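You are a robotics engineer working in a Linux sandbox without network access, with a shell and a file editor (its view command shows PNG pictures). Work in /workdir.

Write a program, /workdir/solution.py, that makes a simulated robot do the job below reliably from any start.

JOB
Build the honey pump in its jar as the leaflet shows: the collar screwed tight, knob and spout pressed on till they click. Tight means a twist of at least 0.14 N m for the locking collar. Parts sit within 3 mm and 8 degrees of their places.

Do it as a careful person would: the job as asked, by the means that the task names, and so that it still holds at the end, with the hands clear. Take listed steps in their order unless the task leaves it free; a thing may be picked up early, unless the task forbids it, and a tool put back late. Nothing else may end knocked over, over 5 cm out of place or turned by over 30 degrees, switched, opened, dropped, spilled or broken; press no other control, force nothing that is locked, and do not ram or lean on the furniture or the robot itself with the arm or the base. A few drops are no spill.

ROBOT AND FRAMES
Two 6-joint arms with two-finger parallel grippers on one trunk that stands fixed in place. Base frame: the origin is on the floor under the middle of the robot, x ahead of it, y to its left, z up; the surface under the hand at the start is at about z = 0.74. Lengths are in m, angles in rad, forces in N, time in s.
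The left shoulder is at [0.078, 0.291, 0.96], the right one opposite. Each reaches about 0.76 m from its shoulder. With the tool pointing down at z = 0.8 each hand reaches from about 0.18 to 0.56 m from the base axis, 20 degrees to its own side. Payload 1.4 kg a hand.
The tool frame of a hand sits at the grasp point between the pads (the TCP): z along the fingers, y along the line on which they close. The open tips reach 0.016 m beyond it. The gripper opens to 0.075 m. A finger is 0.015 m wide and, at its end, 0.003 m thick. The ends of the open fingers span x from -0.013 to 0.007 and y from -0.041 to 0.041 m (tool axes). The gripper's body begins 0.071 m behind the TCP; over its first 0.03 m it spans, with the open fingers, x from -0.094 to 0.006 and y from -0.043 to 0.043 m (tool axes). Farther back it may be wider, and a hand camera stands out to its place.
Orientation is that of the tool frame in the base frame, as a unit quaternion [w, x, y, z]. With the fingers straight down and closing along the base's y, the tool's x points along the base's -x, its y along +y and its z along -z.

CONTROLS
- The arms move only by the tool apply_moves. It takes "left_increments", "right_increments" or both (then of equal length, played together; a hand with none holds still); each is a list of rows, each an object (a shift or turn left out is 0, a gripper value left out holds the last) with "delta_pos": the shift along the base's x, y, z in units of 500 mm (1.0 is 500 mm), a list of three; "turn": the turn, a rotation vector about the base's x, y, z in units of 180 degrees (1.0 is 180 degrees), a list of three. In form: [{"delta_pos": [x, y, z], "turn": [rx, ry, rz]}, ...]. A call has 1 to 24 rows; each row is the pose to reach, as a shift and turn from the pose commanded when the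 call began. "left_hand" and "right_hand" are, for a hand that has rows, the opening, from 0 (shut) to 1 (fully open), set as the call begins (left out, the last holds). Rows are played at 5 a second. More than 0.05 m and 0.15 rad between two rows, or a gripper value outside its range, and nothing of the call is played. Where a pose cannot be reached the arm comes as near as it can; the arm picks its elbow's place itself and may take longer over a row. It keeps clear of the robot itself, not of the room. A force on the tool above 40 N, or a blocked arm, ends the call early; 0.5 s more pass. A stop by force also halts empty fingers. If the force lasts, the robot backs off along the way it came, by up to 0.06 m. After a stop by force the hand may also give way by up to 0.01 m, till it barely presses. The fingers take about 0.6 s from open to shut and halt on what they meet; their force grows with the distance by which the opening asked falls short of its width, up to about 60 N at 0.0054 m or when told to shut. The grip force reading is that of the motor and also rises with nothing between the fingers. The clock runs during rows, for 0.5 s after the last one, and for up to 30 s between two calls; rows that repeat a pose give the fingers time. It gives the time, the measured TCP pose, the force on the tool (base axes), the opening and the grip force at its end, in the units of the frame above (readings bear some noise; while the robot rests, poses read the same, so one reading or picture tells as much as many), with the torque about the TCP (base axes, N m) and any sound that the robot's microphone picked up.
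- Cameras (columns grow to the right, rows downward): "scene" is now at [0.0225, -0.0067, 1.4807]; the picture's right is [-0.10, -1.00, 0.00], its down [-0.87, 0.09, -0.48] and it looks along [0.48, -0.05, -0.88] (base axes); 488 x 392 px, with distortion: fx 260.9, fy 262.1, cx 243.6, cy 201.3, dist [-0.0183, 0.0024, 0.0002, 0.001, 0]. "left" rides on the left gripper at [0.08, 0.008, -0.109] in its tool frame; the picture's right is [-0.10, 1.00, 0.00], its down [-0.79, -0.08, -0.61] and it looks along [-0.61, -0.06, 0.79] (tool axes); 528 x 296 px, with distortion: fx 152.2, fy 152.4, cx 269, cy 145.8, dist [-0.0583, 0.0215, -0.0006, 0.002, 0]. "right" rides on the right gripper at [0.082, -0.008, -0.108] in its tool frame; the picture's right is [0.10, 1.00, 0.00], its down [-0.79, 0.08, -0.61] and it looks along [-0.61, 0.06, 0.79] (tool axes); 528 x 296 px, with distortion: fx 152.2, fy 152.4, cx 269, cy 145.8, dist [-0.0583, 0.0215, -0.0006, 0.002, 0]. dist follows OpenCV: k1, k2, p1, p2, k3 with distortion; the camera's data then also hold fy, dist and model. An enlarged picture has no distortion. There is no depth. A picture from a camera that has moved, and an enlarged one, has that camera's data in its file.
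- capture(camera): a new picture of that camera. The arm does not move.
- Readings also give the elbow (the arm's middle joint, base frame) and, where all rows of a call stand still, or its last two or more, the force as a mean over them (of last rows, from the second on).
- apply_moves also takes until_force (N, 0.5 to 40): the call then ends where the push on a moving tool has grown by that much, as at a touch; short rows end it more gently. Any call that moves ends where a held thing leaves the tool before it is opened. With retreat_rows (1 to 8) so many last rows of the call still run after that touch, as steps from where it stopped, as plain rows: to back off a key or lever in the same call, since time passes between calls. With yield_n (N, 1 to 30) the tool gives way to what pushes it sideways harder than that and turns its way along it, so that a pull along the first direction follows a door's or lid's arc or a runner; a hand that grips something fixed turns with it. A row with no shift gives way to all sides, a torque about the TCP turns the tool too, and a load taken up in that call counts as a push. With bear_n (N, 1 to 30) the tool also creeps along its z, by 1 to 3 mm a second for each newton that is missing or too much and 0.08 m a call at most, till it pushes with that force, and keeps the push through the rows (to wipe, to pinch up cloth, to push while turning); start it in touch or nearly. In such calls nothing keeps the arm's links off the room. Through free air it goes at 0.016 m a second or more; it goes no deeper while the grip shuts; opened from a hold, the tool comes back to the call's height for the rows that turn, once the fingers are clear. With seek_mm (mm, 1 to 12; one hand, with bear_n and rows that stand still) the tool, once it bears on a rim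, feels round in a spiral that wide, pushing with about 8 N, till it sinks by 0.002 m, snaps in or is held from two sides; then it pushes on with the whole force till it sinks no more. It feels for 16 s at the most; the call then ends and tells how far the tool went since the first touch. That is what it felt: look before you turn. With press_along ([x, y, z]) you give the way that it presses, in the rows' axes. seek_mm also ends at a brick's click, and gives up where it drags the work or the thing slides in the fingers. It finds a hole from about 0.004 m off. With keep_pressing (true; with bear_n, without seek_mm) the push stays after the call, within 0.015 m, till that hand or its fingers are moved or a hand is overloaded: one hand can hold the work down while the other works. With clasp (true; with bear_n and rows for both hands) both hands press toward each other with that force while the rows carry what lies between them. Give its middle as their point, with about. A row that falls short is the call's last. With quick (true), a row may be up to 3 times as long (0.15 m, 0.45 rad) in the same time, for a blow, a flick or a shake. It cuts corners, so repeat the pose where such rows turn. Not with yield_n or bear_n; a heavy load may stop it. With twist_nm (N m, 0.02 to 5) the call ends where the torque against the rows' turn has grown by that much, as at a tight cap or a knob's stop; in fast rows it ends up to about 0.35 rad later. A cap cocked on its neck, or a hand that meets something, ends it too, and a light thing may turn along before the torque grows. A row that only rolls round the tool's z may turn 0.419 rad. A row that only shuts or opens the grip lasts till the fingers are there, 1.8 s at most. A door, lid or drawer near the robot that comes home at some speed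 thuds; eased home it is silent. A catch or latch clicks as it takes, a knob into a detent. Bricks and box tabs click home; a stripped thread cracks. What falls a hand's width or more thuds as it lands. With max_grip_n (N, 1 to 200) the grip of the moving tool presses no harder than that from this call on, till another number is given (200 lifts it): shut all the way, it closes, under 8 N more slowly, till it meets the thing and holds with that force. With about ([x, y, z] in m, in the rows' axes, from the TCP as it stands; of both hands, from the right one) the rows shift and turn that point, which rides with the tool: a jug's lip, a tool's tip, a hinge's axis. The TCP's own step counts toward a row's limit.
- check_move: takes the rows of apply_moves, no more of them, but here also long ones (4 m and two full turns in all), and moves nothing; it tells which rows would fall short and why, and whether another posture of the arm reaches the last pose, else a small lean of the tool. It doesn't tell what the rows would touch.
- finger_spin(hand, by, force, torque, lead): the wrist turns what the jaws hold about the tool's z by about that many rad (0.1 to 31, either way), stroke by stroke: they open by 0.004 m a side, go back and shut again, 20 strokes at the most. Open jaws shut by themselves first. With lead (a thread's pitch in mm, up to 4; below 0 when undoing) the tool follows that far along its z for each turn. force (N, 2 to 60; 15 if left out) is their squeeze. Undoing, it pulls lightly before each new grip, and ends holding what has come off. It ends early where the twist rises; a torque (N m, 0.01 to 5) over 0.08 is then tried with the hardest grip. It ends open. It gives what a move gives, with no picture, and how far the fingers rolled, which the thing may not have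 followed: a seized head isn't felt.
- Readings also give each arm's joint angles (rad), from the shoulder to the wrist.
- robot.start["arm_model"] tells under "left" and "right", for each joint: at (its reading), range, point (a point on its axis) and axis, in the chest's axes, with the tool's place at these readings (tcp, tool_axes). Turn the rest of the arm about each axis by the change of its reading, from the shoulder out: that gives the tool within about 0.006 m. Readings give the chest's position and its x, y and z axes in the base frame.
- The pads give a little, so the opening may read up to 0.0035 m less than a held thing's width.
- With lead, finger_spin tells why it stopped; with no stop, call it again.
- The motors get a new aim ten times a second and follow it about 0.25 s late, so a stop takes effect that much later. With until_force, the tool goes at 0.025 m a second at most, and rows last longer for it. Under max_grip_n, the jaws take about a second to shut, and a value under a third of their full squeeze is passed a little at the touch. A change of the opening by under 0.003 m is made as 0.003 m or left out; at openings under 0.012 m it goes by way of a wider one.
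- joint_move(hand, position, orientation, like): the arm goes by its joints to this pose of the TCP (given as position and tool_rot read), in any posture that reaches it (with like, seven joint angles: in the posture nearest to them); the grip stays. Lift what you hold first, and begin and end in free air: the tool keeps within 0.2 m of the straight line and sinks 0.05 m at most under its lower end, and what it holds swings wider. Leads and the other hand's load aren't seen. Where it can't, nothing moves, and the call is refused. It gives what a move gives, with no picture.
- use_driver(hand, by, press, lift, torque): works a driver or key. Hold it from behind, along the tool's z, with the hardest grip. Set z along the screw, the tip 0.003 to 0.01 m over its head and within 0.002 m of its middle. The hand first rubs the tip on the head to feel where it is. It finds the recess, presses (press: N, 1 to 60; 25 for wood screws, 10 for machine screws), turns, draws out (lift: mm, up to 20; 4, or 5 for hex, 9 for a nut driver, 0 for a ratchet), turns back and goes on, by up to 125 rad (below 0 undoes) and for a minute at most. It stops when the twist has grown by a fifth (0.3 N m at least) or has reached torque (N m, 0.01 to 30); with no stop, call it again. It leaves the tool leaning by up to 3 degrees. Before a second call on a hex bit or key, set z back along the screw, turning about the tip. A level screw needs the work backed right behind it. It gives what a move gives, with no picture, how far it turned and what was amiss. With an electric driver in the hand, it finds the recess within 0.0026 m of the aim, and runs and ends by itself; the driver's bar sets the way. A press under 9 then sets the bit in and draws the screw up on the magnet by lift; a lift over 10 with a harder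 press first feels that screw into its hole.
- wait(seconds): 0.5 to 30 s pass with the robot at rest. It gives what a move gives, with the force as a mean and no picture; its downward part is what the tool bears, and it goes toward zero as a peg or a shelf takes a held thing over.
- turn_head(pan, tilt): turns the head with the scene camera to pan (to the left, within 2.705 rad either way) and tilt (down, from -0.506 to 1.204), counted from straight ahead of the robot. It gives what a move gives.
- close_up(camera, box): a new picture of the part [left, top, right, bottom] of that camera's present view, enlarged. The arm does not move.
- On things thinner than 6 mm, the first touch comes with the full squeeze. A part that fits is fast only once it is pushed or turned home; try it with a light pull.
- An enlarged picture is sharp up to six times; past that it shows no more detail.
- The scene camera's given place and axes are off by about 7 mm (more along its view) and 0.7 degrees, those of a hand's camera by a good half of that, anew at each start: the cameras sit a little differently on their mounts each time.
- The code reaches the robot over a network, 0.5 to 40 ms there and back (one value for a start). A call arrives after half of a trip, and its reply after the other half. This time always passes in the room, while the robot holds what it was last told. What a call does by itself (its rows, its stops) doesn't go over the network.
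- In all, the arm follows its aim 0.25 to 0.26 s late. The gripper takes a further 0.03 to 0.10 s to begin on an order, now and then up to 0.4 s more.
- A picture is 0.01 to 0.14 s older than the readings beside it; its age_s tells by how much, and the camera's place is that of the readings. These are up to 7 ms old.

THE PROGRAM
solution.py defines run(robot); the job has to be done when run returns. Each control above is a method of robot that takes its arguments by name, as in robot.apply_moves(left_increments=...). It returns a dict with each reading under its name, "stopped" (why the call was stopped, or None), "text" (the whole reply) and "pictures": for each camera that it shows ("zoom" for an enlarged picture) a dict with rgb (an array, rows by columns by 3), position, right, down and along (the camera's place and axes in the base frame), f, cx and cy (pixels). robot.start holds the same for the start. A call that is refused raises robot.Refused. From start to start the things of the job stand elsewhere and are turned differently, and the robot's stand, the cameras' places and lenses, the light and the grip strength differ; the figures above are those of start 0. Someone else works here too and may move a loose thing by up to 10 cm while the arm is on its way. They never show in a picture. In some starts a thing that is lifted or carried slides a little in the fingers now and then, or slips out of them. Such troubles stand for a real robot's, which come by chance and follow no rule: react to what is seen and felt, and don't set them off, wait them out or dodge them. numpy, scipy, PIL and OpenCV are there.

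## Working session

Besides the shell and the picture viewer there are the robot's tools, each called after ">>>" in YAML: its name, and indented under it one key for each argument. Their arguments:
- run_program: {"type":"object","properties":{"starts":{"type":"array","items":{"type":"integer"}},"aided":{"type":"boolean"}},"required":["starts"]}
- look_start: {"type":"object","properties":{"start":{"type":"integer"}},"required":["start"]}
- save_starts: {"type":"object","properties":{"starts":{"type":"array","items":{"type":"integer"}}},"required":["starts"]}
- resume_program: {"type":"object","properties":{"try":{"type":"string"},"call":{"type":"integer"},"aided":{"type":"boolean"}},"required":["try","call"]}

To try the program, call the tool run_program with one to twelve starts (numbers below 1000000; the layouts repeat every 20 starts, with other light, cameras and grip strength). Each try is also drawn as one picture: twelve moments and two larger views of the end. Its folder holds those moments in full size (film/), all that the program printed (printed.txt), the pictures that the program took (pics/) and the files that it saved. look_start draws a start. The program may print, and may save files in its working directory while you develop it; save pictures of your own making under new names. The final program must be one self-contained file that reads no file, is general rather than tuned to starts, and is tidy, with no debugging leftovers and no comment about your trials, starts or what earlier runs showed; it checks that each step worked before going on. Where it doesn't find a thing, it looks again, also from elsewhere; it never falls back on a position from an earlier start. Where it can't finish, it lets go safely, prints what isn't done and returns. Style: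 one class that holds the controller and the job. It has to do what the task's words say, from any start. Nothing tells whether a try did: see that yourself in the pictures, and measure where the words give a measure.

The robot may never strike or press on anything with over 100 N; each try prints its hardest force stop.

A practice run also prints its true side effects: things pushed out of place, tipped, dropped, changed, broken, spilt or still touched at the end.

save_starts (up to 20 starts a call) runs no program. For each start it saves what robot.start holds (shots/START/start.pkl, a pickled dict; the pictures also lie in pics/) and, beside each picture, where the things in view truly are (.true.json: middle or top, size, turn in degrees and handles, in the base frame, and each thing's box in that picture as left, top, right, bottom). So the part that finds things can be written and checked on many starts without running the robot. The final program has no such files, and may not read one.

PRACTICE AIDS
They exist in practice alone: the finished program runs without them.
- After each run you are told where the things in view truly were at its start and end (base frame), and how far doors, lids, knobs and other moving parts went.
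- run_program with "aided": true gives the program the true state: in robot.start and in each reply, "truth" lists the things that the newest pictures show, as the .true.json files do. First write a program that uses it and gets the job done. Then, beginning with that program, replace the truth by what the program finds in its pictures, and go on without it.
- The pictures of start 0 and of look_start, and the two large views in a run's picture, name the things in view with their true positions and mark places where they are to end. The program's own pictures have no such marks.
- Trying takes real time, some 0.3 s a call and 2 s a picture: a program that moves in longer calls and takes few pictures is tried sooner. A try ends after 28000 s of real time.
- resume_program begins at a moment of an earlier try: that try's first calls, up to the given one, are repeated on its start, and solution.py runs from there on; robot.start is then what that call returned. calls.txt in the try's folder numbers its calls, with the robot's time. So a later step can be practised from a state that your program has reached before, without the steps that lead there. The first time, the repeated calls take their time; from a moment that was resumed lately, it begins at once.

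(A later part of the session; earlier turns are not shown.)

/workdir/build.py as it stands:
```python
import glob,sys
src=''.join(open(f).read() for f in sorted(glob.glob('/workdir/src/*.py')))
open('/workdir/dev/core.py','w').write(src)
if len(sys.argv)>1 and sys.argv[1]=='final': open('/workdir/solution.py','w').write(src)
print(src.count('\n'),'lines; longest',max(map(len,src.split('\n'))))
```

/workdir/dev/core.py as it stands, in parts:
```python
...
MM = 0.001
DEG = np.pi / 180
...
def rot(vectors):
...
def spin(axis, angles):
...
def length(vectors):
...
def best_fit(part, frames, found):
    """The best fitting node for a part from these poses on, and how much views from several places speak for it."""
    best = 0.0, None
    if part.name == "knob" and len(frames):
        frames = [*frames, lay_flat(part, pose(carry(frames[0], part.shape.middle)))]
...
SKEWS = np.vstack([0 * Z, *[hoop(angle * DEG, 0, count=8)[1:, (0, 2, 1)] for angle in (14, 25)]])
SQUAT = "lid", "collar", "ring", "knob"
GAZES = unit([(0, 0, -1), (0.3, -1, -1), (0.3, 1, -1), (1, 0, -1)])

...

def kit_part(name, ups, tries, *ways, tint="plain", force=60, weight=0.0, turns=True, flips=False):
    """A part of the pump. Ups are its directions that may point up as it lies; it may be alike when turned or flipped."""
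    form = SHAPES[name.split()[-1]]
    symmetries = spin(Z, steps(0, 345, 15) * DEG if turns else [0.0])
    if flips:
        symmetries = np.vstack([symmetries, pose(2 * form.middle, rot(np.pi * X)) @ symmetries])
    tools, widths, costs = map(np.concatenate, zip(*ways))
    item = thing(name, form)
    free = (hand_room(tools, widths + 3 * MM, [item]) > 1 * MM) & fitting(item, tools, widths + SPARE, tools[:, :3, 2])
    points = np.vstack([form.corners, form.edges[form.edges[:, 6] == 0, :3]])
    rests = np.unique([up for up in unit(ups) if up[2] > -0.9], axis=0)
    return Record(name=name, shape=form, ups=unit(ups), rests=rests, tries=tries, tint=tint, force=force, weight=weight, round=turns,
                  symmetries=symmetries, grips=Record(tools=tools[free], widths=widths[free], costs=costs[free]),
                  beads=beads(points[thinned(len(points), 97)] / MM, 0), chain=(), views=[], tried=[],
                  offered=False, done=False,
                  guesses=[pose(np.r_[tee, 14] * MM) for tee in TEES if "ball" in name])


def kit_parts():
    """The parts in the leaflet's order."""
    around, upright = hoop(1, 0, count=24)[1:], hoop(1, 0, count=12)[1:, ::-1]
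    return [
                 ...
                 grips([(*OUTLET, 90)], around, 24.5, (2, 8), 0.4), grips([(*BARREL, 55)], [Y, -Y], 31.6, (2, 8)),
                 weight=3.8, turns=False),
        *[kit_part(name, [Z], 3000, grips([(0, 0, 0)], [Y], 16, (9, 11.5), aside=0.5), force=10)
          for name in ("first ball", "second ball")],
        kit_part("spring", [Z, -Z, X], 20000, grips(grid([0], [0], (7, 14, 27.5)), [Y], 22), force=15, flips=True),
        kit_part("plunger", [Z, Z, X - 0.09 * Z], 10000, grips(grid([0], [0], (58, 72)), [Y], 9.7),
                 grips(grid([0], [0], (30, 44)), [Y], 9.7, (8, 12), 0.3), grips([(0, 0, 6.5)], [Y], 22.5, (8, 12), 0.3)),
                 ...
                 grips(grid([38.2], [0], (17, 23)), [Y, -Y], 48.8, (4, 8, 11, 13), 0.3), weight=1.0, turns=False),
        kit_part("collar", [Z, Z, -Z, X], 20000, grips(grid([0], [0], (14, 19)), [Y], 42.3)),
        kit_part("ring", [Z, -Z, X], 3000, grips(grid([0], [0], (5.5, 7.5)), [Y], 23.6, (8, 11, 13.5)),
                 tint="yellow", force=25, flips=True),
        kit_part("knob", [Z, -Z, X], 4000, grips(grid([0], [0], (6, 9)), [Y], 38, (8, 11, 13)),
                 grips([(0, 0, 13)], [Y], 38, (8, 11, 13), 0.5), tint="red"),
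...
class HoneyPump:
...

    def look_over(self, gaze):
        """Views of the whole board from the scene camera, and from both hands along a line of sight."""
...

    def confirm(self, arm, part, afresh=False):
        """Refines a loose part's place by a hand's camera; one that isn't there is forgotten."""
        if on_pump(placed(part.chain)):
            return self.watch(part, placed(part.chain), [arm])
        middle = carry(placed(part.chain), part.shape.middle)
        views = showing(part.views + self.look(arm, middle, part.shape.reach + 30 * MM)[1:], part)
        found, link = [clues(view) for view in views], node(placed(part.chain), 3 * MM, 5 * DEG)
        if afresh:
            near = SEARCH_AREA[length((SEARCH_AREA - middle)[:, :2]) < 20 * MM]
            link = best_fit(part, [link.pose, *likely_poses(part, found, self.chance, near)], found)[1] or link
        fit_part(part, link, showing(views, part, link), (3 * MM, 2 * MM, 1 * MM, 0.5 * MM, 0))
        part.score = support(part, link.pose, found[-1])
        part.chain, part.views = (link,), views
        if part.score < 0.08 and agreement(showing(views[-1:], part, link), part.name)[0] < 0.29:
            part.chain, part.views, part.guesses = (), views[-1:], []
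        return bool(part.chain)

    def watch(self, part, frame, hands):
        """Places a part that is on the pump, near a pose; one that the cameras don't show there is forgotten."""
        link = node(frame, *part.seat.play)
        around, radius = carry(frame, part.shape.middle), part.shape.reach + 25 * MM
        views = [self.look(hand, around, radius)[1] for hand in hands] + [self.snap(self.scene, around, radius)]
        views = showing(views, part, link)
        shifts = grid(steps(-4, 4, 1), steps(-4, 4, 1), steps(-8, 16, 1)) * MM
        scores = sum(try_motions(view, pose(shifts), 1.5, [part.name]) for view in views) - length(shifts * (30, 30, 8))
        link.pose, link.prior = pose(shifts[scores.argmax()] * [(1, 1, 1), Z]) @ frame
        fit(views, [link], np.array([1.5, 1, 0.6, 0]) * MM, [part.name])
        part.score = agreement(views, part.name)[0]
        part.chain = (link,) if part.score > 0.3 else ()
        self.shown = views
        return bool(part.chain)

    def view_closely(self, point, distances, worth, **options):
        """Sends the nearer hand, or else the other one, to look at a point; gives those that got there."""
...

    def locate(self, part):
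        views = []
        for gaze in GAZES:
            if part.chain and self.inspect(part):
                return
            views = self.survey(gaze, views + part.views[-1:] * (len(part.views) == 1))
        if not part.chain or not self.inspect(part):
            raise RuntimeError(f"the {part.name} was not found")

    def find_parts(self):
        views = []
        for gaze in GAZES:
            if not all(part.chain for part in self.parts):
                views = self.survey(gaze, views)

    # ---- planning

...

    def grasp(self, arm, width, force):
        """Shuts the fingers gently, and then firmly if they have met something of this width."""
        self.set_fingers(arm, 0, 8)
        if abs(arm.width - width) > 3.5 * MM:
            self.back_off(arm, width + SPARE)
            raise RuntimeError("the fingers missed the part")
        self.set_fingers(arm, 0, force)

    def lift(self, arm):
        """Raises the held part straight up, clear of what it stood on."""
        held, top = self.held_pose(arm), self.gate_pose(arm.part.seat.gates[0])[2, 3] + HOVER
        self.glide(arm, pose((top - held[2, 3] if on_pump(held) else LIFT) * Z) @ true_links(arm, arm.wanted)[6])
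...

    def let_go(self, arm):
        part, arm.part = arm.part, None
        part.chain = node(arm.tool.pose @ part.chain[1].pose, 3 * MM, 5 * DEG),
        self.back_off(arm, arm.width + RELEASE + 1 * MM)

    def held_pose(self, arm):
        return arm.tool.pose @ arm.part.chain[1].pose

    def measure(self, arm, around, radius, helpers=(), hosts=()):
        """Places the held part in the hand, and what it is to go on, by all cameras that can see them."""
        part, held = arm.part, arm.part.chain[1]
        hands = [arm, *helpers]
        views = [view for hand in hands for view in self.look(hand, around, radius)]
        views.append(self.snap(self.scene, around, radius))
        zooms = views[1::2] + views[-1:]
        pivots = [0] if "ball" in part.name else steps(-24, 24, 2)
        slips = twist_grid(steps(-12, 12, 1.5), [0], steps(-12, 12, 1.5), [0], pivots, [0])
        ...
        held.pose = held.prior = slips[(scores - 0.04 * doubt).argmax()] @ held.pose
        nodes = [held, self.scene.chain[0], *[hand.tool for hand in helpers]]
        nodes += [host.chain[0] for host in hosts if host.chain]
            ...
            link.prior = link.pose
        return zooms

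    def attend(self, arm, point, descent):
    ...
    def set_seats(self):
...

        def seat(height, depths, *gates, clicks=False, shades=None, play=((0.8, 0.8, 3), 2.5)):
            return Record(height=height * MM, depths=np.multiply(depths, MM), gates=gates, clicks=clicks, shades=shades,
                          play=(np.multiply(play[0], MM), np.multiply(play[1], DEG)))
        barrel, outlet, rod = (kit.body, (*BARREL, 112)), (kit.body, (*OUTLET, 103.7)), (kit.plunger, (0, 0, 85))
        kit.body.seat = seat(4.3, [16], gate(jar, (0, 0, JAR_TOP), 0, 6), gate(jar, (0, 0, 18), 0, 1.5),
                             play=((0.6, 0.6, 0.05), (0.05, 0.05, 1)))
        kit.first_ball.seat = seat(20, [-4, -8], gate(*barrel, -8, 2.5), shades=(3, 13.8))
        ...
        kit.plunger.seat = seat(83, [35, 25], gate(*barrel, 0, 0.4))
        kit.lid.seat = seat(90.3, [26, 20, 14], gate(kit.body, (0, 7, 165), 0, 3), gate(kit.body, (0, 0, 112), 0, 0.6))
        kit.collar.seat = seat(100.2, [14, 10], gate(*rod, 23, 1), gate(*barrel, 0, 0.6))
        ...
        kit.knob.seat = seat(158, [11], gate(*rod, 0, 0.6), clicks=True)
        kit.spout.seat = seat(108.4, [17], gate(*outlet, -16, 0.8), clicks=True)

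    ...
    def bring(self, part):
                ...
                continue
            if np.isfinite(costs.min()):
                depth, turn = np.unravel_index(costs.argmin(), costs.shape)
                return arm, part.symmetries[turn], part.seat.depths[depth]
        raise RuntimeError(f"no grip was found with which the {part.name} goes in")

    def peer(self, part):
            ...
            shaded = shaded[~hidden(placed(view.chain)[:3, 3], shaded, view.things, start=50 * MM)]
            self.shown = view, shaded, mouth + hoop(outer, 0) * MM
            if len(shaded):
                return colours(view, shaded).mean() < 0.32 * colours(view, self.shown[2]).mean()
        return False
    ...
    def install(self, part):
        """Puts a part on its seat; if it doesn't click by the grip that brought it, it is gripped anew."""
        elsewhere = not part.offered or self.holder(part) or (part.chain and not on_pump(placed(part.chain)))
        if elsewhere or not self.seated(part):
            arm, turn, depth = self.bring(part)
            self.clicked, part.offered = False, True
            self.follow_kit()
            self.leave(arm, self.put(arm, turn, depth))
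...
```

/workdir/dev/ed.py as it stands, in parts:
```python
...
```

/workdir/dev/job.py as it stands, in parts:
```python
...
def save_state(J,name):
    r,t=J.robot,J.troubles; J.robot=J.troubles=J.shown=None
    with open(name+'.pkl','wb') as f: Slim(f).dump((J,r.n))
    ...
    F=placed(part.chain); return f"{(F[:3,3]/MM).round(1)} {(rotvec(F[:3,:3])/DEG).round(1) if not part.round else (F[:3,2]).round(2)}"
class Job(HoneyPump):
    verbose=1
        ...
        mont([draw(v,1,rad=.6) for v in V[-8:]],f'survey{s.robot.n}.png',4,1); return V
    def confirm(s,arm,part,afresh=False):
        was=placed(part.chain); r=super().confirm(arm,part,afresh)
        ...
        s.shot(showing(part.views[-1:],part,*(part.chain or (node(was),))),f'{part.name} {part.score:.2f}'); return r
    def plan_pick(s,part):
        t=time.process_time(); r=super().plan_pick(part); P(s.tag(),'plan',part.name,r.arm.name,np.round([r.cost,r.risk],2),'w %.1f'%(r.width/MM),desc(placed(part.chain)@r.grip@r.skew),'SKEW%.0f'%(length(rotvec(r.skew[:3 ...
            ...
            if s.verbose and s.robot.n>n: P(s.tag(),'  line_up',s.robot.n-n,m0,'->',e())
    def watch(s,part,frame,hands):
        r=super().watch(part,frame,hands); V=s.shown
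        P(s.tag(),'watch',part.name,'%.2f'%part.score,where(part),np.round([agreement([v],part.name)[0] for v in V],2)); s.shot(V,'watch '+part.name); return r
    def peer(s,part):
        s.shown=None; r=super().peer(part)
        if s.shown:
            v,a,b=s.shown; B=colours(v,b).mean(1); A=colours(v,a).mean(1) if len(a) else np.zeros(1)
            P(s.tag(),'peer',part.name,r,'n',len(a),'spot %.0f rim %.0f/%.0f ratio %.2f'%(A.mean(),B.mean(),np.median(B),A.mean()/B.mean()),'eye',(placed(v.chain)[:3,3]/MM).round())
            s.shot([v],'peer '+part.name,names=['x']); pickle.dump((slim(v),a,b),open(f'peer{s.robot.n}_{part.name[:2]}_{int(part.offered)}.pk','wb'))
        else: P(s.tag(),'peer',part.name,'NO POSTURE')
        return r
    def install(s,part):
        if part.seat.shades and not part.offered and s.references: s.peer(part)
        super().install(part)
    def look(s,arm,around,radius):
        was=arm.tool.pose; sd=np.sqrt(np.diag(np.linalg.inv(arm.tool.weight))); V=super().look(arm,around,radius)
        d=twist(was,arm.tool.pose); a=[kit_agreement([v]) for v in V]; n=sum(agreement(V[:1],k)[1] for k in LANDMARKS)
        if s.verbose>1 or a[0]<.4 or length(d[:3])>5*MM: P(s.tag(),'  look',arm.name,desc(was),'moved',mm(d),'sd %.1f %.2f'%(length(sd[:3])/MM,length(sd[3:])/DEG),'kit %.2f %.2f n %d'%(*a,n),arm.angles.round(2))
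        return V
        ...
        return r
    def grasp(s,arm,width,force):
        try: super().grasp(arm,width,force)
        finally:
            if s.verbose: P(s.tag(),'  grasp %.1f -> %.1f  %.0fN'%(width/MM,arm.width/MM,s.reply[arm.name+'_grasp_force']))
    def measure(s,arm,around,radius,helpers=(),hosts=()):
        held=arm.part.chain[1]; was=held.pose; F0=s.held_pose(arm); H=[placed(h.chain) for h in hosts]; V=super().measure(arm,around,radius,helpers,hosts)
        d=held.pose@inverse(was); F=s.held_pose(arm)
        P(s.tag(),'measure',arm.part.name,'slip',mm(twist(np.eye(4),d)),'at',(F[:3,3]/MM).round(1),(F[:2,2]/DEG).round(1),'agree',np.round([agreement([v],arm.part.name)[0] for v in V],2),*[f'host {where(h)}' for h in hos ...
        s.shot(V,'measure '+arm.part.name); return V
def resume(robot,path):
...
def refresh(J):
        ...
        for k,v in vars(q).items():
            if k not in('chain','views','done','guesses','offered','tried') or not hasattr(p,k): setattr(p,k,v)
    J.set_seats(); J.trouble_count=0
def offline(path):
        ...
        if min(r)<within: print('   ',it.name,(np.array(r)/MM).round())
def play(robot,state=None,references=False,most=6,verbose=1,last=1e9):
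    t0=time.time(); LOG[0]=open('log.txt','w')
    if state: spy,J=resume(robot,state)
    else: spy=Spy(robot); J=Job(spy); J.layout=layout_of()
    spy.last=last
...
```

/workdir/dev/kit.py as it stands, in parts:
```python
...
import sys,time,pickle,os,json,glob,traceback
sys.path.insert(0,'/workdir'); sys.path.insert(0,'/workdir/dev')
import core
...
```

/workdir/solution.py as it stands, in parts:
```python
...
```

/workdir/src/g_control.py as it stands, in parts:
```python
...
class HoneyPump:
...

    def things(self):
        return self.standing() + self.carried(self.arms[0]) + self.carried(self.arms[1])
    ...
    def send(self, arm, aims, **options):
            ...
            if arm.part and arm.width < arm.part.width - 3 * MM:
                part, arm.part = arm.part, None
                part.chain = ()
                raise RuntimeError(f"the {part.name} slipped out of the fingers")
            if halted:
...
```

```bash
cd /workdir/dev; cat > /tmp/e2.py <<'EOF'
import sys; sys.path.insert(0,'/workdir/dev')
from ed import sub, cut
# ---- parts
sub('f_grips','SQUAT = "lid", "collar", "ring", "knob"\nGAZES = unit([(0, 0, -1), (0.3, -1, -1), (0.3, 1, -1), (1, 0, -1)])',
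'''SQUAT = "collar", "ring", "knob"
# The rounds of a search: the line of sight that is wanted, and the places at which the left hand looks.
BESIDE_JAR, BEHIND_JAR = [(-0.13, 0.11, 0.02), (0.08, 0.11, 0.02)], [(0.09, 0.035, 0.015), (0.09, -0.035, 0.015)]
ROUNDS = (-Z, BESIDE_JAR), (-Z, BEHIND_JAR), *[(unit(gaze), BESIDE_JAR) for gaze in (X - Z, Y - Z, -Y - Z)]''')
cut('f_grips','def kit_part(','def kit_parts',
'''def kit_part(name, ups, tries, *ways, tint="plain", force=60, weight=0.0, turns=True, flips=False):
    """A part of the pump, which may be alike when turned or flipped.

    Ups are those of its directions that may point up as it lies; it is set down on the first two of them.
    """
    form = SHAPES[name.split()[-1]]
    symmetries = spin(Z, steps(0, 345, 15) * DEG if turns else [0.0])
    if flips:
        symmetries = np.vstack([symmetries, pose(2 * form.middle, rot(np.pi * X)) @ symmetries])
    tools, widths, costs = map(np.concatenate, zip(*ways))
    item = thing(name, form)
    free = (hand_room(tools, widths + 3 * MM, [item]) > 1 * MM) & fitting(item, tools, widths + SPARE, tools[:, :3, 2])
    points = np.vstack([form.corners, form.edges[form.edges[:, 6] == 0, :3]])
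    return Record(name=name, shape=form, ups=unit(ups), rests=unit(ups[:2]), tries=tries, tint=tint, force=force,
                  weight=weight, round=turns, symmetries=symmetries,
                  grips=Record(tools=tools[free], widths=widths[free], costs=costs[free]),
                  beads=beads(points[thinned(len(points), 97)] / MM, 0), chain=(), views=[], tried=[],
                  guesses=[pose(np.r_[tee, 14] * MM) for tee in TEES if "ball" in name], over_pump=False, done=False)


''')
sub('f_grips','"spring", [Z, -Z, X]','"spring", [Z, X, -Z]')
sub('f_grips','"plunger", [Z, Z, X - 0.09 * Z]','"plunger", [Z, X - 0.09 * Z, Z]')
sub('f_grips','"collar", [Z, Z, -Z, X]','"collar", [Z, X, Z, -Z]')
sub('f_grips','"ring", [Z, -Z, X]','"ring", [Z, X, -Z]')
sub('f_grips','"knob", [Z, -Z, X]','"knob", [Z, X, -Z]')
# ---- survey
cut('i_survey','    def look_over','    def confirm(',
'''    def look_over(self, gaze, places):
        """Views of the whole board from the scene camera, and from both hands along a line of sight."""
        def worth(sights):
            return sights[:, :3, 2] @ gaze + 0.5 * np.abs(sights[:, 1, 1] * gaze[2])
        for arm in self.arms:
            self.park(arm)
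        views, screens = self.scene_views(), self.standing(*[part for part in self.parts if not part.done])
        for arm in self.arms:
            for around in np.multiply(places, (1, arm.side, 1)):
                if self.go_to_watch(arm, around, (0.34, 0.39, 0.45), worth, screens):
                    views += self.look(arm, around, 0.135)[1:]
            self.park(arm)
        return views

    def survey(self, views):
        """Places every loose part that the views show; one that they don't speak against stays where it was."""
        loose = [part for part in self.parts if not part.done and len(part.chain) < 2]
        earlier = {part.name: part.chain for part in loose}
        for part in loose:
            part.guesses = [placed(part.chain)] if part.chain else part.guesses
            part.chain, views = (), showing(views, part)
        order = "knob ring lid body collar spout plunger spring ball".split()
        for afresh in False, True:
            for part in sorted(loose, key=lambda part: order.index(part.name.split()[-1])):
                if not part.chain and (afresh or part.guesses):
                    found = [clues(view) for view in views]
                    frames = [*part.guesses, *(likely_poses(part, found, self.chance) if afresh else ())]
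                    score, link = best_fit(part, frames, found)
                    if score > (0.1 if afresh else 0.18):
                        part.chain = link,
                    elif score > 0 and not afresh:
                        part.chain = earlier[part.name]
                    views = showing(views, part, *part.chain)
        for part in loose:
            part.views = views
        return views

''')
cut('i_survey','    def confirm(','    def view_closely',
'''    def confirm(self, arm, part, afresh=False):
        """Refines a loose part's place by a hand's camera; one that isn't there is forgotten."""
        if on_pump(placed(part.chain)):
            return self.watch(part, placed(part.chain), [arm])
        middle, radius = carry(placed(part.chain), part.shape.middle), part.shape.reach + 30 * MM
        views = part.views or [self.snap(self.scene, middle, radius)]
        views = showing(views + self.look(arm, middle, radius)[1:], part)
        found, link = [clues(view) for view in views], node(placed(part.chain), 3 * MM, 5 * DEG)
        if afresh:
            near = SEARCH_AREA[length((SEARCH_AREA - middle)[:, :2]) < 20 * MM]
            link = best_fit(part, [link.pose, *likely_poses(part, found, self.chance, near)], found)[1] or link
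        fit_part(part, link, showing(views, part, link), (3 * MM, 2 * MM, 1 * MM, 0.5 * MM, 0))
        part.chain, part.views = (link,), views
        outlined = agreement(showing(views[-1:], part, link), part.name)[0] > 0.29
        if not outlined and support(part, link.pose, found[-1]) < 0.08:
            part.chain, part.views, part.guesses = (), views[-1:], []
        return bool(part.chain)

    def watch(self, part, frame, hands):
        """Places a part that is on the pump, near a pose; one that the cameras don't show there is forgotten."""
        link = node(frame, *part.seat.play)
        around, radius = carry(frame, part.shape.middle), part.shape.reach + 25 * MM
        views = [self.look(hand, around, radius)[1] for hand in hands] + [self.snap(self.scene, around, radius)]
        views = showing(views, part, link)
        shifts = grid(steps(-4, 4, 1), steps(-4, 4, 1), steps(-8, 16, 1)) * MM
        scores = sum(try_motions(view, pose(shifts), 1.5, [part.name]) for view in views) - length(shifts * (30, 30, 8))
        link.pose, link.prior = pose(shifts[scores.argmax()] * [(1, 1, 1), Z]) @ frame
        fit(views, [link], np.array([1.5, 1, 0.6, 0]) * MM, [part.name])
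        part.chain = (link,) if agreement(views, part.name)[0] > part.seat.plainness else ()
        return bool(part.chain)

''')
cut('i_survey','    def locate(',None,
'''    def locate(self, part):
        views = []
        for gaze, places in ROUNDS:
            if part.chain and self.inspect(part):
                return
            refuting = part.views * (len(part.views) == 1)
            views = self.survey(views + refuting + self.look_over(gaze, places))
        if not part.chain or not self.inspect(part):
            raise RuntimeError(f"the {part.name} was not found")

    def find_parts(self):
        views = []
        for gaze, places in ROUNDS:
            if not all(part.chain for part in self.parts):
                views = self.survey(views + self.look_over(gaze, places))
''')
# ---- handling
sub('g_control','''                part, arm.part = arm.part, None
                part.chain = ()
''','''                part = self.part_with(arm)
                part.chain = ()
''')
sub('g_control','''    def things(self):''','''    def held_pose(self, arm):
        return arm.tool.pose @ arm.part.chain[1].pose

    def part_with(self, arm):
        """Notes that the held part is no longer in the hand; gives it."""
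        part, frame, arm.part = arm.part, self.held_pose(arm), None
        part.chain, part.over_pump = (node(frame, 3 * MM, 5 * DEG),), on_pump(frame)
        return part

    def things(self):''')
cut('k_handle','    def let_go','    def measure(','''    def let_go(self, arm):
        self.part_with(arm)
        self.back_off(arm, arm.width + RELEASE + 1 * MM)

''')
cut('k_handle','    def grasp(','    def lift(','''    def grasp(self, arm, width, force):
        """Shuts the fingers gently, and then firmly if they have met something of this width."""
        self.set_fingers(arm, 0, 8)
        if arm.width > width + 3.5 * MM:
            self.set_fingers(arm, 0, min(force, 18))
        if abs(arm.width - width) > 3.5 * MM:
            self.back_off(arm, width + SPARE)
            raise RuntimeError("the fingers missed the part")
        self.set_fingers(arm, 0, force)

''')
sub('k_handle','''        part, held = arm.part, arm.part.chain[1]
        hands = [arm, *helpers]
''','''        part, held = arm.part, arm.part.chain[1]
        hands, hosts = [arm, *helpers], [host for host in hosts if host.chain]
        for host in hosts:
            frame = placed(host.chain)
            host.chain = node(pose((host.seat.height - frame[2, 3]) * Z) @ frame, *host.seat.play),
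''')
cut('k_handle','        nodes = [held, self.scene','        return zooms','''        nodes = [held, self.scene.chain[0], *[hand.tool for hand in helpers], *[host.chain[0] for host in hosts]]
        names = [part.name, *LANDMARKS, *[host.name for host in hosts]]
        fit(views, nodes, np.array([1.5, 1, 0.6, 0.3, 0]) * MM, names)
''')
sub('k_handle','        return zooms\n','')
# ---- job
cut('l_job','        def seat(','        barrel, outlet','''        def seat(height, depths, *gates, clicks=False, shades=None, plainness=0.37, play=((0.8, 0.8, 1), 2.5)):
            return Record(height=height * MM, depths=np.multiply(depths, MM), gates=gates, clicks=clicks, shades=shades,
                          plainness=plainness, play=(np.multiply(play[0], MM), np.multiply(play[1], DEG)))
''')
sub('l_job','''seat(4.3, [16], gate(jar, (0, 0, JAR_TOP), 0, 6), gate(jar, (0, 0, 18), 0, 1.5),
                             play=''','''seat(4.3, [13], gate(jar, (0, 0, JAR_TOP), 0, 6), gate(jar, (0, 0, 15), 0, 1.5),
                             plainness=0.45, play=''')
sub('l_job','''gate(kit.body, (0, 7, 165), 0, 3), gate(kit.body, (0, 0, 112), 0, 0.6))''',
'''gate(kit.body, (0, 7, 165), 0, 3), gate(kit.body, (0, 0, 112), 0, 0.6),
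                            plainness=0.57)''')
sub('l_job','gate(*outlet, -16, 0.8), clicks=True)','gate(*outlet, -16, 0.8), clicks=True, plainness=0.3)')
sub('l_job','''        elsewhere = not part.offered or self.holder(part) or (part.chain and not on_pump(placed(part.chain)))
        if elsewhere or not self.seated(part):
            arm, turn, depth = self.bring(part)
            self.clicked, part.offered = False, True
''','''        if self.holder(part) or not part.over_pump or not self.seated(part):
            arm, turn, depth = self.bring(part)
            self.clicked = False
''')
sub('l_job','''            self.shown = view, shaded, mouth + hoop(outer, 0) * MM
            if len(shaded):
                return colours(view, shaded).mean() < 0.32 * colours(view, self.shown[2]).mean()''',
'''            if len(shaded):
                return colours(view, shaded).mean() < 0.32 * colours(view, mouth + hoop(outer, 0) * MM).mean()''')
EOF
python3 /tmp/e2.py; cd ..; python3 build.py; cat dev/kit.py | head -120
```

```text
2093 lines; longest 123
"""dev helpers: drawing, logging, truth"""
import sys,time,pickle,os,json,glob,traceback
sys.path.insert(0,'/workdir'); sys.path.insert(0,'/workdir/dev')
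import core
from core import *
from mont import mont
np.set_printoptions(precision=4,suppress=True,linewidth=170)
def draw(view,scale=2,names=None,rad=0.7,text=''):
    im=cv2.resize(view.rgb[:,:,::-1],None,fx=scale,fy=scale,interpolation=cv2.INTER_CUBIC)
    for it in view.things:
        if not len(it.shape.edges) or (names and it.name not in names): continue
        _,px,n=outline(view,it,view.things)
        for p in (px+0.5)*scale-0.5: cv2.circle(im,(int(p[0]*16),int(p[1]*16)),int(16*rad),(255,0,255) if it.name in LANDMARKS else (0,255,255) if 'finger' in it.name else (0,255,0),-1,cv2.LINE_AA,4)
    if text: cv2.putText(im,text,(3,16),0,.55,(0,0,0),3); cv2.putText(im,text,(3,16),0,.55,(0,255,255),1)
    return im
def mm(t): return np.r_[t[...,:3]*1000,t[...,3:]/DEG].round(1)
def packed(r): return {**r,'pictures':{k:{**p,'rgb':cv2.imencode('.png',np.ascontiguousarray(p['rgb']))[1]} for k,p in r.get('pictures',{}).items()}}
def unpacked(r): return {**r,'pictures':{k:{**p,'rgb':cv2.imdecode(p['rgb'],1)} for k,p in r['pictures'].items()}}
def tape_of(run):
    with open(f'/workdir/runs/{run}/tape.pkl','rb') as f:
        while True:
            try: yield pickle.load(f)
            except EOFError: return
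class Spy:
    """counts and times the robot's calls"""
    file=None; last=1e9
    def record(s): s.file=open('tape.pkl','wb'); pickle.dump(('start',{},packed(s.start)),s.file)
    def __init__(s,robot): s.r=robot; s.start=robot.start; s.Refused=robot.Refused; s.n=0; s.t={}; s.truth={}; s.tape=[robot.start]
    def __getattr__(s,name):
        f=getattr(s.r,name)
        def call(**kw):
            t=time.time(); r=f(**kw); s.n+=1; e=s.t.setdefault(name,[0,0]); e[0]+=1; e[1]=round(e[1]+time.time()-t,1)
            for k in r.get('truth') or []: s.truth[k['name'].split()[-1]]=k
            if s.file: pickle.dump((name,kw,packed(r)),s.file); s.file.flush()
            if s.n>=s.last: raise KeyError('last call')
            s.now=r.get('time_s',0)
            return r
        return call
def truth_of(layout):
    f=f'/tmp/truth{layout}.pkl'
    if not os.path.exists(f):
        T={}
        for g in glob.glob('/workdir/shots/*/pics/*.true.json'):
            if int(g.split('/')[3])%20==layout:
                for t in json.load(open(g))['things']: T.setdefault(t['name'].split()[-1],t)
        pickle.dump(T,open(f,'wb'))
    return pickle.load(open(f,'rb'))
def slim(v): return Record(**{k:x for k,x in v.__dict__.items() if k not in('tensor','distances','camera')},cam=v.camera.name)

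class Replay:
    """plays a run's tape back, from a call on"""
    Refused=OSError
    def __init__(s,run,call=0):
        s.tape=tape_of(run)
        for k in range(call+1): r=next(s.tape)[2]
        s.start=unpacked(r)
    def __getattr__(s,name):
        def call(**kw):
            n,_,r=next(s.tape)
            if n!=name: raise KeyError(f'tape has {n}, not {name}')
            return unpacked(r)
        return call
def revive(v):
    """recompute the tensor of a slimmed view"""
    w=make_view(dict(rgb=v.rgb,f=v.focal[0],fy=v.focal[1],cx=v.centre[0]+.5,cy=v.centre[1]+.5,position=v.told[:3,3],right=v.told[:3,0],down=v.told[:3,1],along=v.told[:3,2]))
    v.tensor=w.tensor; v.camera=Record(name=v.cam); return v
def crops(V,point,radius=.06,size=230,names=None,most=6):
    """enlarged crops around a world point from the views that show it"""
    out=[]
    for v in V:
        p=carry(inverse(placed(v.chain)),point); c=project(v,p); r=v.focal[0]*radius/max(p[2],.01)
        if p[2]<=0 or (c<0).any() or (c>v.size).any(): continue
        s=size/2/r; im=cv2.warpAffine(v.rgb[:,:,::-1],np.array([[s,0,size/2-s*c[0]],[0,s,size/2-s*c[1]]]),(size,size),flags=cv2.INTER_CUBIC)
        for it in v.things:
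            if len(it.shape.edges) and (it.name in names if names else True):
                for q in (outline(v,it,v.things)[1]-c)*s+size/2:
                    if (abs(q)<2000).all(): cv2.circle(im,(int(q[0]*16),int(q[1]*16)),9,(255,0,255) if it.name in LANDMARKS else (0,255,255) if 'finger' in it.name else (0,255,0),-1,cv2.LINE_AA,4)
        out.append((-r,im))
    out=[im for _,im in sorted(out,key=lambda t:t[0])][:most]
    return out+[np.zeros((size,size,3),np.uint8)]*(most-len(out))
```

```bash
cd /workdir/dev; cat > /tmp/e3.py <<'EOF'
import sys; sys.path.insert(0,'/workdir/dev')
from ed import sub, cut
sub('f_grips','weight=0.0, turns=True, flips=False):','weight=0.0, steady=2, turns=True, flips=False):')
sub('f_grips','it is set down on the first two of them.','the first few are steady enough to set it down on.')
sub('f_grips','    Ups are those of its directions that may point up as it lies; the first few are steady enough to set it down on.','    Ups are its directions that may point up as it lies; the first few are steady enough for setting it down.')
sub('f_grips','rests=unit(ups[:2])','rests=unit(ups[:steady])')
sub('f_grips','weight=3.8, turns=False)','weight=3.8, steady=3, turns=False)')
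sub('d_wfind','    best = 0.0, None\n','    best = -1.0, None\n')
sub('i_survey','elif score > 0 and not afresh:','elif score > -0.05 and not afresh:')
sub('i_survey','''            link = best_fit(part, [link.pose, *likely_poses(part, found, self.chance, near)], found)[1] or link
''','''            score, best = best_fit(part, [link.pose, *likely_poses(part, found, self.chance, near)], found)
            link = best if score > 0 else link
''')
sub('l_job','''        if self.holder(part) or not part.over_pump or not self.seated(part):''',
'''        near = on_pump(placed(part.chain)) if part.chain else part.over_pump
        if self.holder(part) or not near or not self.seated(part):''')
sub('l_job','''            if np.isfinite(costs.min()):
                depth, turn = np.unravel_index(costs.argmin(), costs.shape)
                return arm, part.symmetries[turn], part.seat.depths[depth]
''','''            if not np.isfinite(costs.min()):
                break
            depth, turn = np.unravel_index(costs.argmin(), costs.shape)
            return arm, part.symmetries[turn], part.seat.depths[depth]
''')
s=open('job.py').read()
def rep(a,b,new):
    global s
    i=s.index(a); j=s.index(b,i); s=s[:i]+new+s[j:]
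s=s.replace("class Job(HoneyPump):","""LAST={}
def recorded(name):
    f=getattr(core,name)
    def g(*a,**k):
        r=f(*a,**k); LAST[name]=a,r
        if name=='best_fit': a[0].score=r[0]
        if name=='colours': LAST['cols']=LAST.get('cols',[])[-1:]+[(a,r)]
        if name=='lock_on': LAST['locked']=r
        return r
    setattr(core,name,g)
for n in 'agreement best_fit colours fit lock_on'.split(): recorded(n)
class Job(HoneyPump):""")
s=s.replace("J.robot=J.troubles=J.shown=None","J.robot=J.troubles=None")
rep("    def survey(s","    def plan_pick",'''    def survey(s,views):
        V=super().survey(views)
        P(s.tag(),'survey',len(V),' | '.join(f'{p.name[:4]} {p.score:.2f} {truth_err(s,p) or bool(p.chain)}' for p in s.parts if not p.done and len(p.chain)<2))
        mont([draw(v,1,rad=.6) for v in V[-8:]],f'survey{s.robot.n}.png',4,1); return V
    def confirm(s,arm,part,afresh=False):
        was=placed(part.chain); r=super().confirm(arm,part,afresh)
        if on_pump(was): return r
        (V,_),(ag,_)=LAST['agreement']; sc=support(part,placed(V[0].things[-1].chain),clues(showing(V,part)[0]))
        P(s.tag(),'confirm',part.name,arm.name,'%.2f'%sc,'agree %.2f'%ag,truth_err(s,part),mm(twist(was,placed(part.chain))) if r else 'GONE')
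        s.shot(V,f'{part.name} {sc:.2f}'); return r
''')
rep("    def watch(s","    def look(s",'''    def watch(s,part,frame,hands):
        r=super().watch(part,frame,hands); (V,_),(ag,_)=LAST['agreement']
        P(s.tag(),'watch',part.name,'%.2f'%ag,where(part),np.round([agreement([v],part.name)[0] for v in V],2)); s.shot(V,'watch '+part.name); return r
    def peer(s,part):
        LAST['cols']=[]; r=super().peer(part)
        if len(LAST['cols'])==2:
            ((v,a),A),(_,B)=LAST['cols']
            P(s.tag(),'peer',part.name,r,'n',len(a),'spot %.0f rim %.0f ratio %.2f'%(A.mean(),B.mean(),A.mean()/B.mean()))
            s.shot([v],'peer '+part.name,names=['x'])
        else: P(s.tag(),'peer',part.name,'NO POSTURE')
        return r
''')
s=s.replace("        was=arm.tool.pose; sd=np.sqrt(np.diag(np.linalg.inv(arm.tool.weight))); V=super().look(arm,around,radius)","        LAST['locked']=None; was=arm.tool.pose; sd=np.sqrt(np.diag(np.linalg.inv(arm.tool.weight))); V=super().look(arm,around,radius)")
s=s.replace("if s.verbose>1 or a[0]<.4 or length(d[:3])>5*MM: P(s.tag(),'  look',arm.name,","if s.verbose>1 or a[0]<.45 or length(d[:3])>5*MM or LAST['locked']: P(s.tag(),'  look',arm.name,'LOCK %.2f'%LAST['locked'] if LAST['locked'] is not None else '',")
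s=s.replace("V=super().measure(arm,around,radius,helpers,hosts)\n","super().measure(arm,around,radius,helpers,hosts); V=LAST['fit'][0][0]; V=V[1::2]+V[-1:]\n")
s=s.replace("s.shot(V,'measure '+arm.part.name); return V","s.shot(V,'measure '+arm.part.name)")
s=s.replace("'guesses','offered','tried')","'guesses','over_pump','tried')").replace("J.set_seats(); J.trouble_count=0","J.set_seats(); J.trouble_count=0; J.swaying=False")
rep("    def grasp(s","    def measure(s",'''    def grasp(s,arm,width,force):
        s.widths=[]
        try: super().grasp(arm,width,force)
        finally:
            if s.verbose: P(s.tag(),'  grasp %.1f ->'%(width/MM),np.round(s.widths,1),'%.0fN'%s.reply[arm.name+'_grasp_force'])
    def set_fingers(s,arm,*a):
        super().set_fingers(arm,*a); s.widths=getattr(s,'widths',[])[-4:]+[arm.width/MM]
''')
s=s.replace("def play(robot,state=None,references=False,most=6,verbose=1,last=1e9):","def play(robot,state=None,references=False,most=6,verbose=1,last=1e9,cls=None):").replace("J=Job(spy); J.layout=layout_of()","J=(cls or Job)(spy); J.layout=layout_of()")
open('job.py','w').write(s)
EOF
python3 /tmp/e3.py; cd ..; python3 build.py; cat dev/dummy.py; cat dev/dsum
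```

```text
2096 lines; longest 123
"""kinematic dummy: planning and routing without a simulator"""
import sys; sys.path.insert(0,'/workdir/dev')
from job import *
import job
class Fake:
    Refused=KeyError; n=0; now=0
class Dummy(Job):
    def __init__(s,layout):
        f=Fake(); f.start=pickle.load(open(f'/workdir/shots/{layout}/start.pkl','rb')); s.layout=layout
        super().__init__(f); s.most_troubles=1; s.references=False; s.verbose=0; s.rows=0; s.target=None
        s.real=pickle.load(open(f'/workdir/dev/poses{layout}.pkl','rb')); s.strokes=0
    def find_kit(s):
        T=truth_of(s.layout); o=np.array(T['jar']['centre'])*(1,1,0)+(0,0,.754); s.set_kit(pose(o))
        for a in s.arms:
            a.mount.pose=a.mount.prior; s.jump(a,a.rest)
        s.scene.chain=(node(inverse(pose(o))@told_camera(s.scene.lens)),)
    def jump(s,arm,q): arm.aim=arm.wanted=arm.angles=q; s.renew(arm)
    def trim(s,*a): pass
    def send(s,arm,aims,**o):
        s.rows+=len(aims); s.robot.n+=1+len(aims)//24; s.robot.now+=len(aims)*.2+.5
        if len(aims): arm.aim=aims[-1]
        arm.angles=arm.wanted
        if arm.name+'_hand' in o: arm.width=max(o[arm.name+'_hand']*FULL_OPENING,s.target or 0)
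        s.renew(arm); return True
    def grasp(s,arm,width,force): s.target=width; HoneyPump.grasp(s,arm,width,force); s.target=None
    def survey(s,gaze,views):
        s.look_over(gaze)
        for p in s.parts:
            if not p.done and not p.chain: p.chain=(node(s.real[p.name]),)
        return []
    def scene_views(s): return []
    def look(s,*a): return [None,None]
    def confirm(s,arm,part,afresh=False): return True
    def measure(s,*a,**k): return []
    def watch(s,part,frame,hands): part.chain=(node(frame),); P('   watch',part.name,[h.name for h in hands]); return True
    def peer(s,part):
        gate=part.seat.gates[0]; mouth=carry(placed(gate.host.chain),gate.point)
        h=s.view_closely(mouth,(0.17,0.2,0.24),lambda sights:-40*sights[:,2,2],squints=steps(-40,40,20)*DEG)
        P('   peer',[(a.name,(placed(a.chain)[:3,3]-mouth).round(3)) for a in h]); return bool(h)
    def press(s,arm):
        q=arm.wanted; f=links(q); arm.push=33
        while np.abs(yielding(arm,q)).max()>MOST_YIELD: arm.push-=1
        P('   press lever %.0f most push %.0f'%(length((f[6]-f[3])[:2,3])/MM,arm.push),q.round(2)); arm.push=0; s.clicked=True
    def glide(s,*a,**k): return HoneyPump.glide(s,*a,**k)
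    def turn_collar(s,arm,stroke,*a):
        HoneyPump.turn_collar(s,arm,stroke,*a); s.strokes+=len(stroke)*5
        if s.strokes>1080: P('   strokes of',len(stroke),arm.name); return np.inf
        return 0.
    def follow_kit(s): pass
    def drag(s,part,limit):
        r=super().drag(part,limit)
        if r: s.real[part.name]=part.guesses[1]
        return r
    def drive(s,arm,route,*a,**k):
        lw=leeway(np.array(route)).min()
        if lw<0: P('   LEEWAY %.2f'%lw,[f.name for f in traceback.extract_stack()[-6:-1]])
        return super().drive(arm,route,*a,**k)
job.save_state=lambda *a: None
if __name__=='__main__':
    for L in map(int,sys.argv[1:]):
        LOG[0]=open(f'/tmp/dummy{L}.txt','w'); t=time.time(); J=Dummy(L)
        try: J.build()
        except Exception: P(traceback.format_exc())
        import resource; print(L,'real %.0f sim %.0f mem %.0f'%(time.time()-t,J.robot.now,resource.getrusage(0).ru_maxrss/1e3),flush=True)
#!/bin/bash
for L in "$@"; do echo "== $L $(tail -1 /tmp/dummy$L.txt | cut -c1-50)"; grep -h "plan\|set_down\|TROUBLE\|route\|LEEWAY\|press\|peer \[\]\|Error" /tmp/dummy$L.txt | sed 's/  */ /g; s/\[ /[/g; s/(np.float64(inf),)//' | awk '!(/TROUBLE/ && seen++>0)' | grep -v "plan.*\[[0-3]\.[0-9]* *[0-9.]* *\]" | cut -c1-125; done
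```

```bash
cd /workdir/dev; export OMP_NUM_THREADS=1 OPENBLAS_NUM_THREADS=1; python3 - <<'EOF'
s=open('dummy.py').read()
s=s.replace("    def survey(s,gaze,views):\n        s.look_over(gaze)\n","    def survey(s,views):\n")
open('dummy.py','w').write(s)
from kit import *
P=pickle.load(open('poses6.pkl','rb')); P['collar']=pose(np.array([86.3,-56.6,0])*MM); pickle.dump(P,open('poses6.pkl','wb'))
EOF
cat asdummy.py why.py | head -60
cat > /tmp/beh.py <<'EOF'
import sys; sys.path.insert(0,'/workdir/dev')
from dummy import *
class D(Dummy):
    def look(s,arm,around,r):
        c=placed(arm.chain)[:3,3]; pts=np.array([(x,y,.012) for x in (.075,.1,.13,.16) for y in np.arange(-.09,.091,.03)])
        s.seen.append(~hidden(c,pts,s.fixtures+arm.things[:3],start=.05)); print('   ',arm.name,(around/MM).round(),(c/MM).round(),s.seen[-1].mean().round(2)); return [None,None]
for L in (2,6,17,3,9,14):
    J=D(L); J.find_kit(); J.seen=[]; print(L); J.look_over(*ROUNDS[1]); print(np.sum(J.seen,0).reshape(4,-1))
EOF
python3 /tmp/beh.py
```

```text
import sys; sys.path.insert(0,'/workdir/dev')
from dummy import *
def as_dummy(path):
    J=offline(path); J.__class__=Dummy; f=Fake(); f.n=J.robot.n; J.robot=f; J.troubles=(RuntimeError,ValueError)
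    J.most_troubles=1; J.references=False; J.verbose=0; J.rows=0; J.target=None; J.strokes=0
    J.real={p.name:placed(p.chain) for p in J.parts}
    return J
import sys; sys.path.insert(0,'/workdir/dev')
from dummy import *
def staged(L,name):
    """a dummy with everything before this part in place"""
    J=Dummy(L); J.find_kit()
    for p in J.parts: p.chain=(node(J.real[p.name]),)
    for p in J.parts:
        if p.name==name: return J,p
        p.chain=() if p.seat.shades else (node(J.rest_pose(p)),); p.done=True
        if p.name=='collar': p.chain[0].pose[2,3]=COLLAR_HOME
def why(J,part,frames=None):
    frames=(placed(part.chain) if frames is None else frames)@part.symmetries; g=part.grips; things=J.standing(part)
    tools=(frames[:,None]@g.tools).reshape(-1,4,4); op=np.resize(g.widths,len(tools))+SPARE
    for arm in J.arms:
        ok=tools[:,2,2]<.2; out=[ok.sum()]
        for up,back in (0,0),(LIFT,0),(0,APPROACH):
            ok&=leeway(motor_angles(arm,pose(up*Z)@tools@pose(-back*Z)))>.04; out.append(ok.sum())
        T,O=tools[ok],op[ok]; s=''
        if len(T):
            labels=[]; R=[]
            for up,back in (0,0),(LIFT/2,0),(LIFT,0),(0,APPROACH):
                U=pose(up*Z)@T@pose(-back*Z)
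                for it in things:
                    R.append(np.min([clearance(U@pose(np.multiply.outer(sd*O/2,Y)),FINGER_BEADS[sd],[it]) for sd in(-1,1)],0)); labels.append(f'F{up/MM:.0f}.{back/MM:.0f}:{it.name}')
                    R.append((lambda g:np.maximum(g-.006,g/3))(clearance(U,PALM_BEADS,[it],.036))); labels.append(f'P{up/MM:.0f}.{back/MM:.0f}:{it.name}')
            fr=true_links(arm,motor_angles(arm,T))
            for it in things:
                for k,b in LIMB_BEADS.items(): R.append(clearance(fr[:,k],b,[it])-.003); labels.append(f'L{k}:{it.name}')
            R=np.array(R); k=R.min(0).argmax()
            s=f'best room {R.min(0)[k]/MM:.1f} '+desc(T[k])+' '+' '.join(f'{n}={r/MM:.1f}' for n,r in zip(labels,R[:,k]) if r<min(3*MM,R.min(0)[k]+4*MM))+f' free {(R.min(0)>.5*MM).sum()}'
        c=J.hold_costs(arm,frames,g,things)
        print('  ',arm.name,'reach',*out,s,'final',np.isfinite(c).sum(),'direct',np.isfinite(J.seat_costs(arm,part,g).min((0,1))).sum())
if __name__=='__main__':
  for a in sys.argv[1:]:
    L,name=a.split(':'); J,p=staged(int(L),name.replace('_',' ')); print(a,where(p),'jar',(inverse(J.arms[0].foot)[:2,3]+(0.06,.3)).round(3)); why(J,p)
2
    left [90. 35. 15.] [  8. 117. 331.] 1.0
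    left [ 90. -35.  15.] [-30.  85. 310.] 0.79
    right [ 90. -35.  15.] [   8. -117.  331.] 1.0
    right [90. 35. 15.] [ 32. -66. 334.] 1.0
[[3 3 3 3 3 3 4]
 [4 4 4 4 4 4 4]
 [4 4 4 4 4 4 4]
 [4 4 4 4 4 4 4]]
6
    left [90. 35. 15.] [ 32. 135. 331.] 1.0
    left [ 90. -35.  15.] [  5. 112. 310.] 1.0
    right [ 90. -35.  15.] [ 49. -76. 347.] 1.0
    right [90. 35. 15.] [ 60. -78. 335.] 1.0
[[4 4 4 4 4 4 4]
 [4 4 4 4 4 4 4]
 [4 4 4 4 4 4 4]
 [4 4 4 4 4 4 4]]
17
    left [90. 35. 15.] [-30. 155. 306.] 0.82
    left [ 90. -35.  15.] [  5. 112. 309.] 1.0
    right [ 90. -35.  15.] [   8. -117.  331.] 1.0
    right [90. 35. 15.] [-30. -85. 310.] 0.79
[[3 2 2 2 2 3 3]
 [4 4 4 4 4 4 4]
 [4 4 4 4 4 4 4]
 [4 4 4 4 4 4 4]]
3
    left [90. 35. 15.] [ 61.  86. 347.] 1.0
    left [ 90. -35.  15.] [ 75.  22. 349.] 1.0
    right [ 90. -35.  15.] [ 90. -35. 353.] 1.0
    right [90. 35. 15.] [ 90. -24. 350.] 1.0
[[4 4 4 4 4 4 4]
 [4 4 4 4 4 4 4]
 [4 4 4 4 4 4 4]
 [4 4 4 4 4 4 4]]
9
    left [90. 35. 15.] [  5. 182. 306.] 1.0
    left [ 90. -35.  15.] [ -7. 134. 352.] 1.0
    right [ 90. -35.  15.] [-74.   9. 308.] 0.75
    right [90. 35. 15.] [ 48.  -7. 350.] 1.0
[[3 3 3 3 3 3 3]
 [4 4 4 4 4 4 4]
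 [4 4 4 4 4 4 4]
 [4 4 4 4 4 4 4]]
14
    left [90. 35. 15.] [  8. 117. 332.] 1.0
    left [ 90. -35.  15.] [  8.  47. 334.] 1.0
    right [ 90. -35.  15.] [  32. -135.  331.] 1.0
    right [90. 35. 15.] [   5. -112.  310.] 1.0
[[4 4 4 4 4 4 4]
 [4 4 4 4 4 4 4]
 [4 4 4 4 4 4 4]
 [4 4 4 4 4 4 4]]
```

```bash
cd /workdir/dev; export OMP_NUM_THREADS=1 OPENBLAS_NUM_THREADS=1; cat > /tmp/dr.py <<'EOF'
import sys; sys.path.insert(0,'/workdir/dev')
from why import *
for L in (2,6,17):
    J,p=staged(L,'collar'); print(L,where(p)); why(J,p)
    plan=J.plan_pick(p); r=J.plan_drag(p,plan)
    if r: a,t,sh=r; print('   x',t[:3,0].round(2),'y',t[:3,1].round(2),'z',t[:3,2].round(2),motor_angles(a,t).round(2))
for L,n in ((7,'knob'),(9,'knob'),(3,'collar')):
    J,p=staged(L,n); print(L,where(p)); plan=J.plan_pick(p)
EOF
python3 /tmp/dr.py
```

```text
2 [140.8 -21.5 -14. ] [-0.  0.  1.]
   left reach 3888 168 168 168 best room -13.4 tilt 83 head -54 F0.0:board=-9.8 F0.45:jar=-13.4 free 0 final 0 direct 85
   right reach 3888 190 187 187 best room -9.5 tilt 82 head 36 F0.0:board=-5.8 P0.0:jar=-6.6 P0.0:table=-7.3 P22.0:jar=-6.6 P22.0:table=-9.5 P22.0:lid=-8.3 P45.0:jar=-5.6 P45.0:table=-8.0 P45.0:lid=-6.9 F0.45:jar=-8.3 P0.45:table=-9.2 free 0 final 0 direct 52
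[0] plan collar left [inf inf] w 42.3 tilt 180 head 155  at [140.8 -21.5 -14. ] [-0.  0.  1.] 8s
[0] plan_drag ('right', 'tilt 55 head 39', array([  -0., -120.,    0.])) 1s
   x [-0.59 -0.17 -0.79] y [-0.5   0.84  0.19] z [ 0.64  0.51 -0.58] [0.36 1.39 0.61 0.2  0.26 0.06]
6 [ 86.3 -56.6   0. ] [0. 0. 1.]
   left reach 3888 222 219 217 best room -13.4 tilt 90 head -0 F0.0:body=-12.4 F22.0:jar=-9.5 F22.0:body=-9.7 F22.0:lid=-13.4 F45.0:body=-9.7 F45.0:lid=-13.2 F0.45:body=-10.8 free 0 final 0 direct 58
   right reach 3888 611 589 556 best room -5.6 tilt 23 head -15 P0.0:jar=-2.9 P0.0:body=-1.7 P0.0:lid=-4.9 F0.45:lid=-5.6 P0.45:lid=-1.9 free 0 final 0 direct 108
[0] plan collar right [22.95  8.51] w 42.3 tilt 25 head 60 SKEW25 at [ 86.3 -56.6   0. ] [0. 0. 1.] 9s
[0] plan_drag ('right', 'tilt 56 head 68', array([  -0., -120.,    0.])) 3s
   x [-0.92  0.39  0.03] y [0.24 0.5  0.83] z [ 0.31  0.77 -0.55] [0.   1.14 1.16 0.32 0.89 0.66]
17 [100.3 -57.5   0. ] [ 0. -0.  1.]
   left reach 3888 0 0 0  final 0 direct 39
   right reach 3888 298 294 274 best room -9.6 tilt 90 head 55 F0.0:stands=-9.6 F0.0:jar=-9.1 P0.0:table=-7.0 F22.0:jar=-9.1 P22.0:table=-8.7 F45.0:jar=-9.1 P45.0:table=-8.8 F45.0:lid=-7.0 P0.45:table=-7.0 L2:stands=-7.2 free 0 final 0 direct 48
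[0] plan collar left [inf inf] w 42.3 tilt 180 head 9  at [100.3 -57.5   0. ] [ 0. -0.  1.] 7s
[0] plan_drag ('right', 'tilt 69 head 50', array([-40., -69.,   0.])) 2s
   x [-0.8   0.5  -0.33] y [-0.06  0.49  0.87] z [ 0.6   0.71 -0.36] [ 0.01  1.39  0.83 -0.11  0.79  0.8 ]
7 [106.6 -38.1   3.1] [0.16 0.01 0.99]
[0] plan knob right [5.72 2.65] w 38.0 tilt 36 head 87  at [106.6 -38.1   3.1] [0.16 0.01 0.99] 0s
9 [129.9 -47.7 -13.4] [ 0.1  -0.13  0.99]
[0] plan knob right [5.76 2.34] w 38.0 tilt 30 head 44  at [129.9 -47.7 -13.4] [ 0.1  -0.13  0.99] 0s
3 [-182.5 -175.    -5. ] [-0.44 -0.01  0.9 ]
[0] plan collar left [8.01 4.33] w 42.3 tilt 47 head -134 SKEW0 at [-182.5 -175.    -5. ] [-0.44 -0.01  0.9 ] 12s
```

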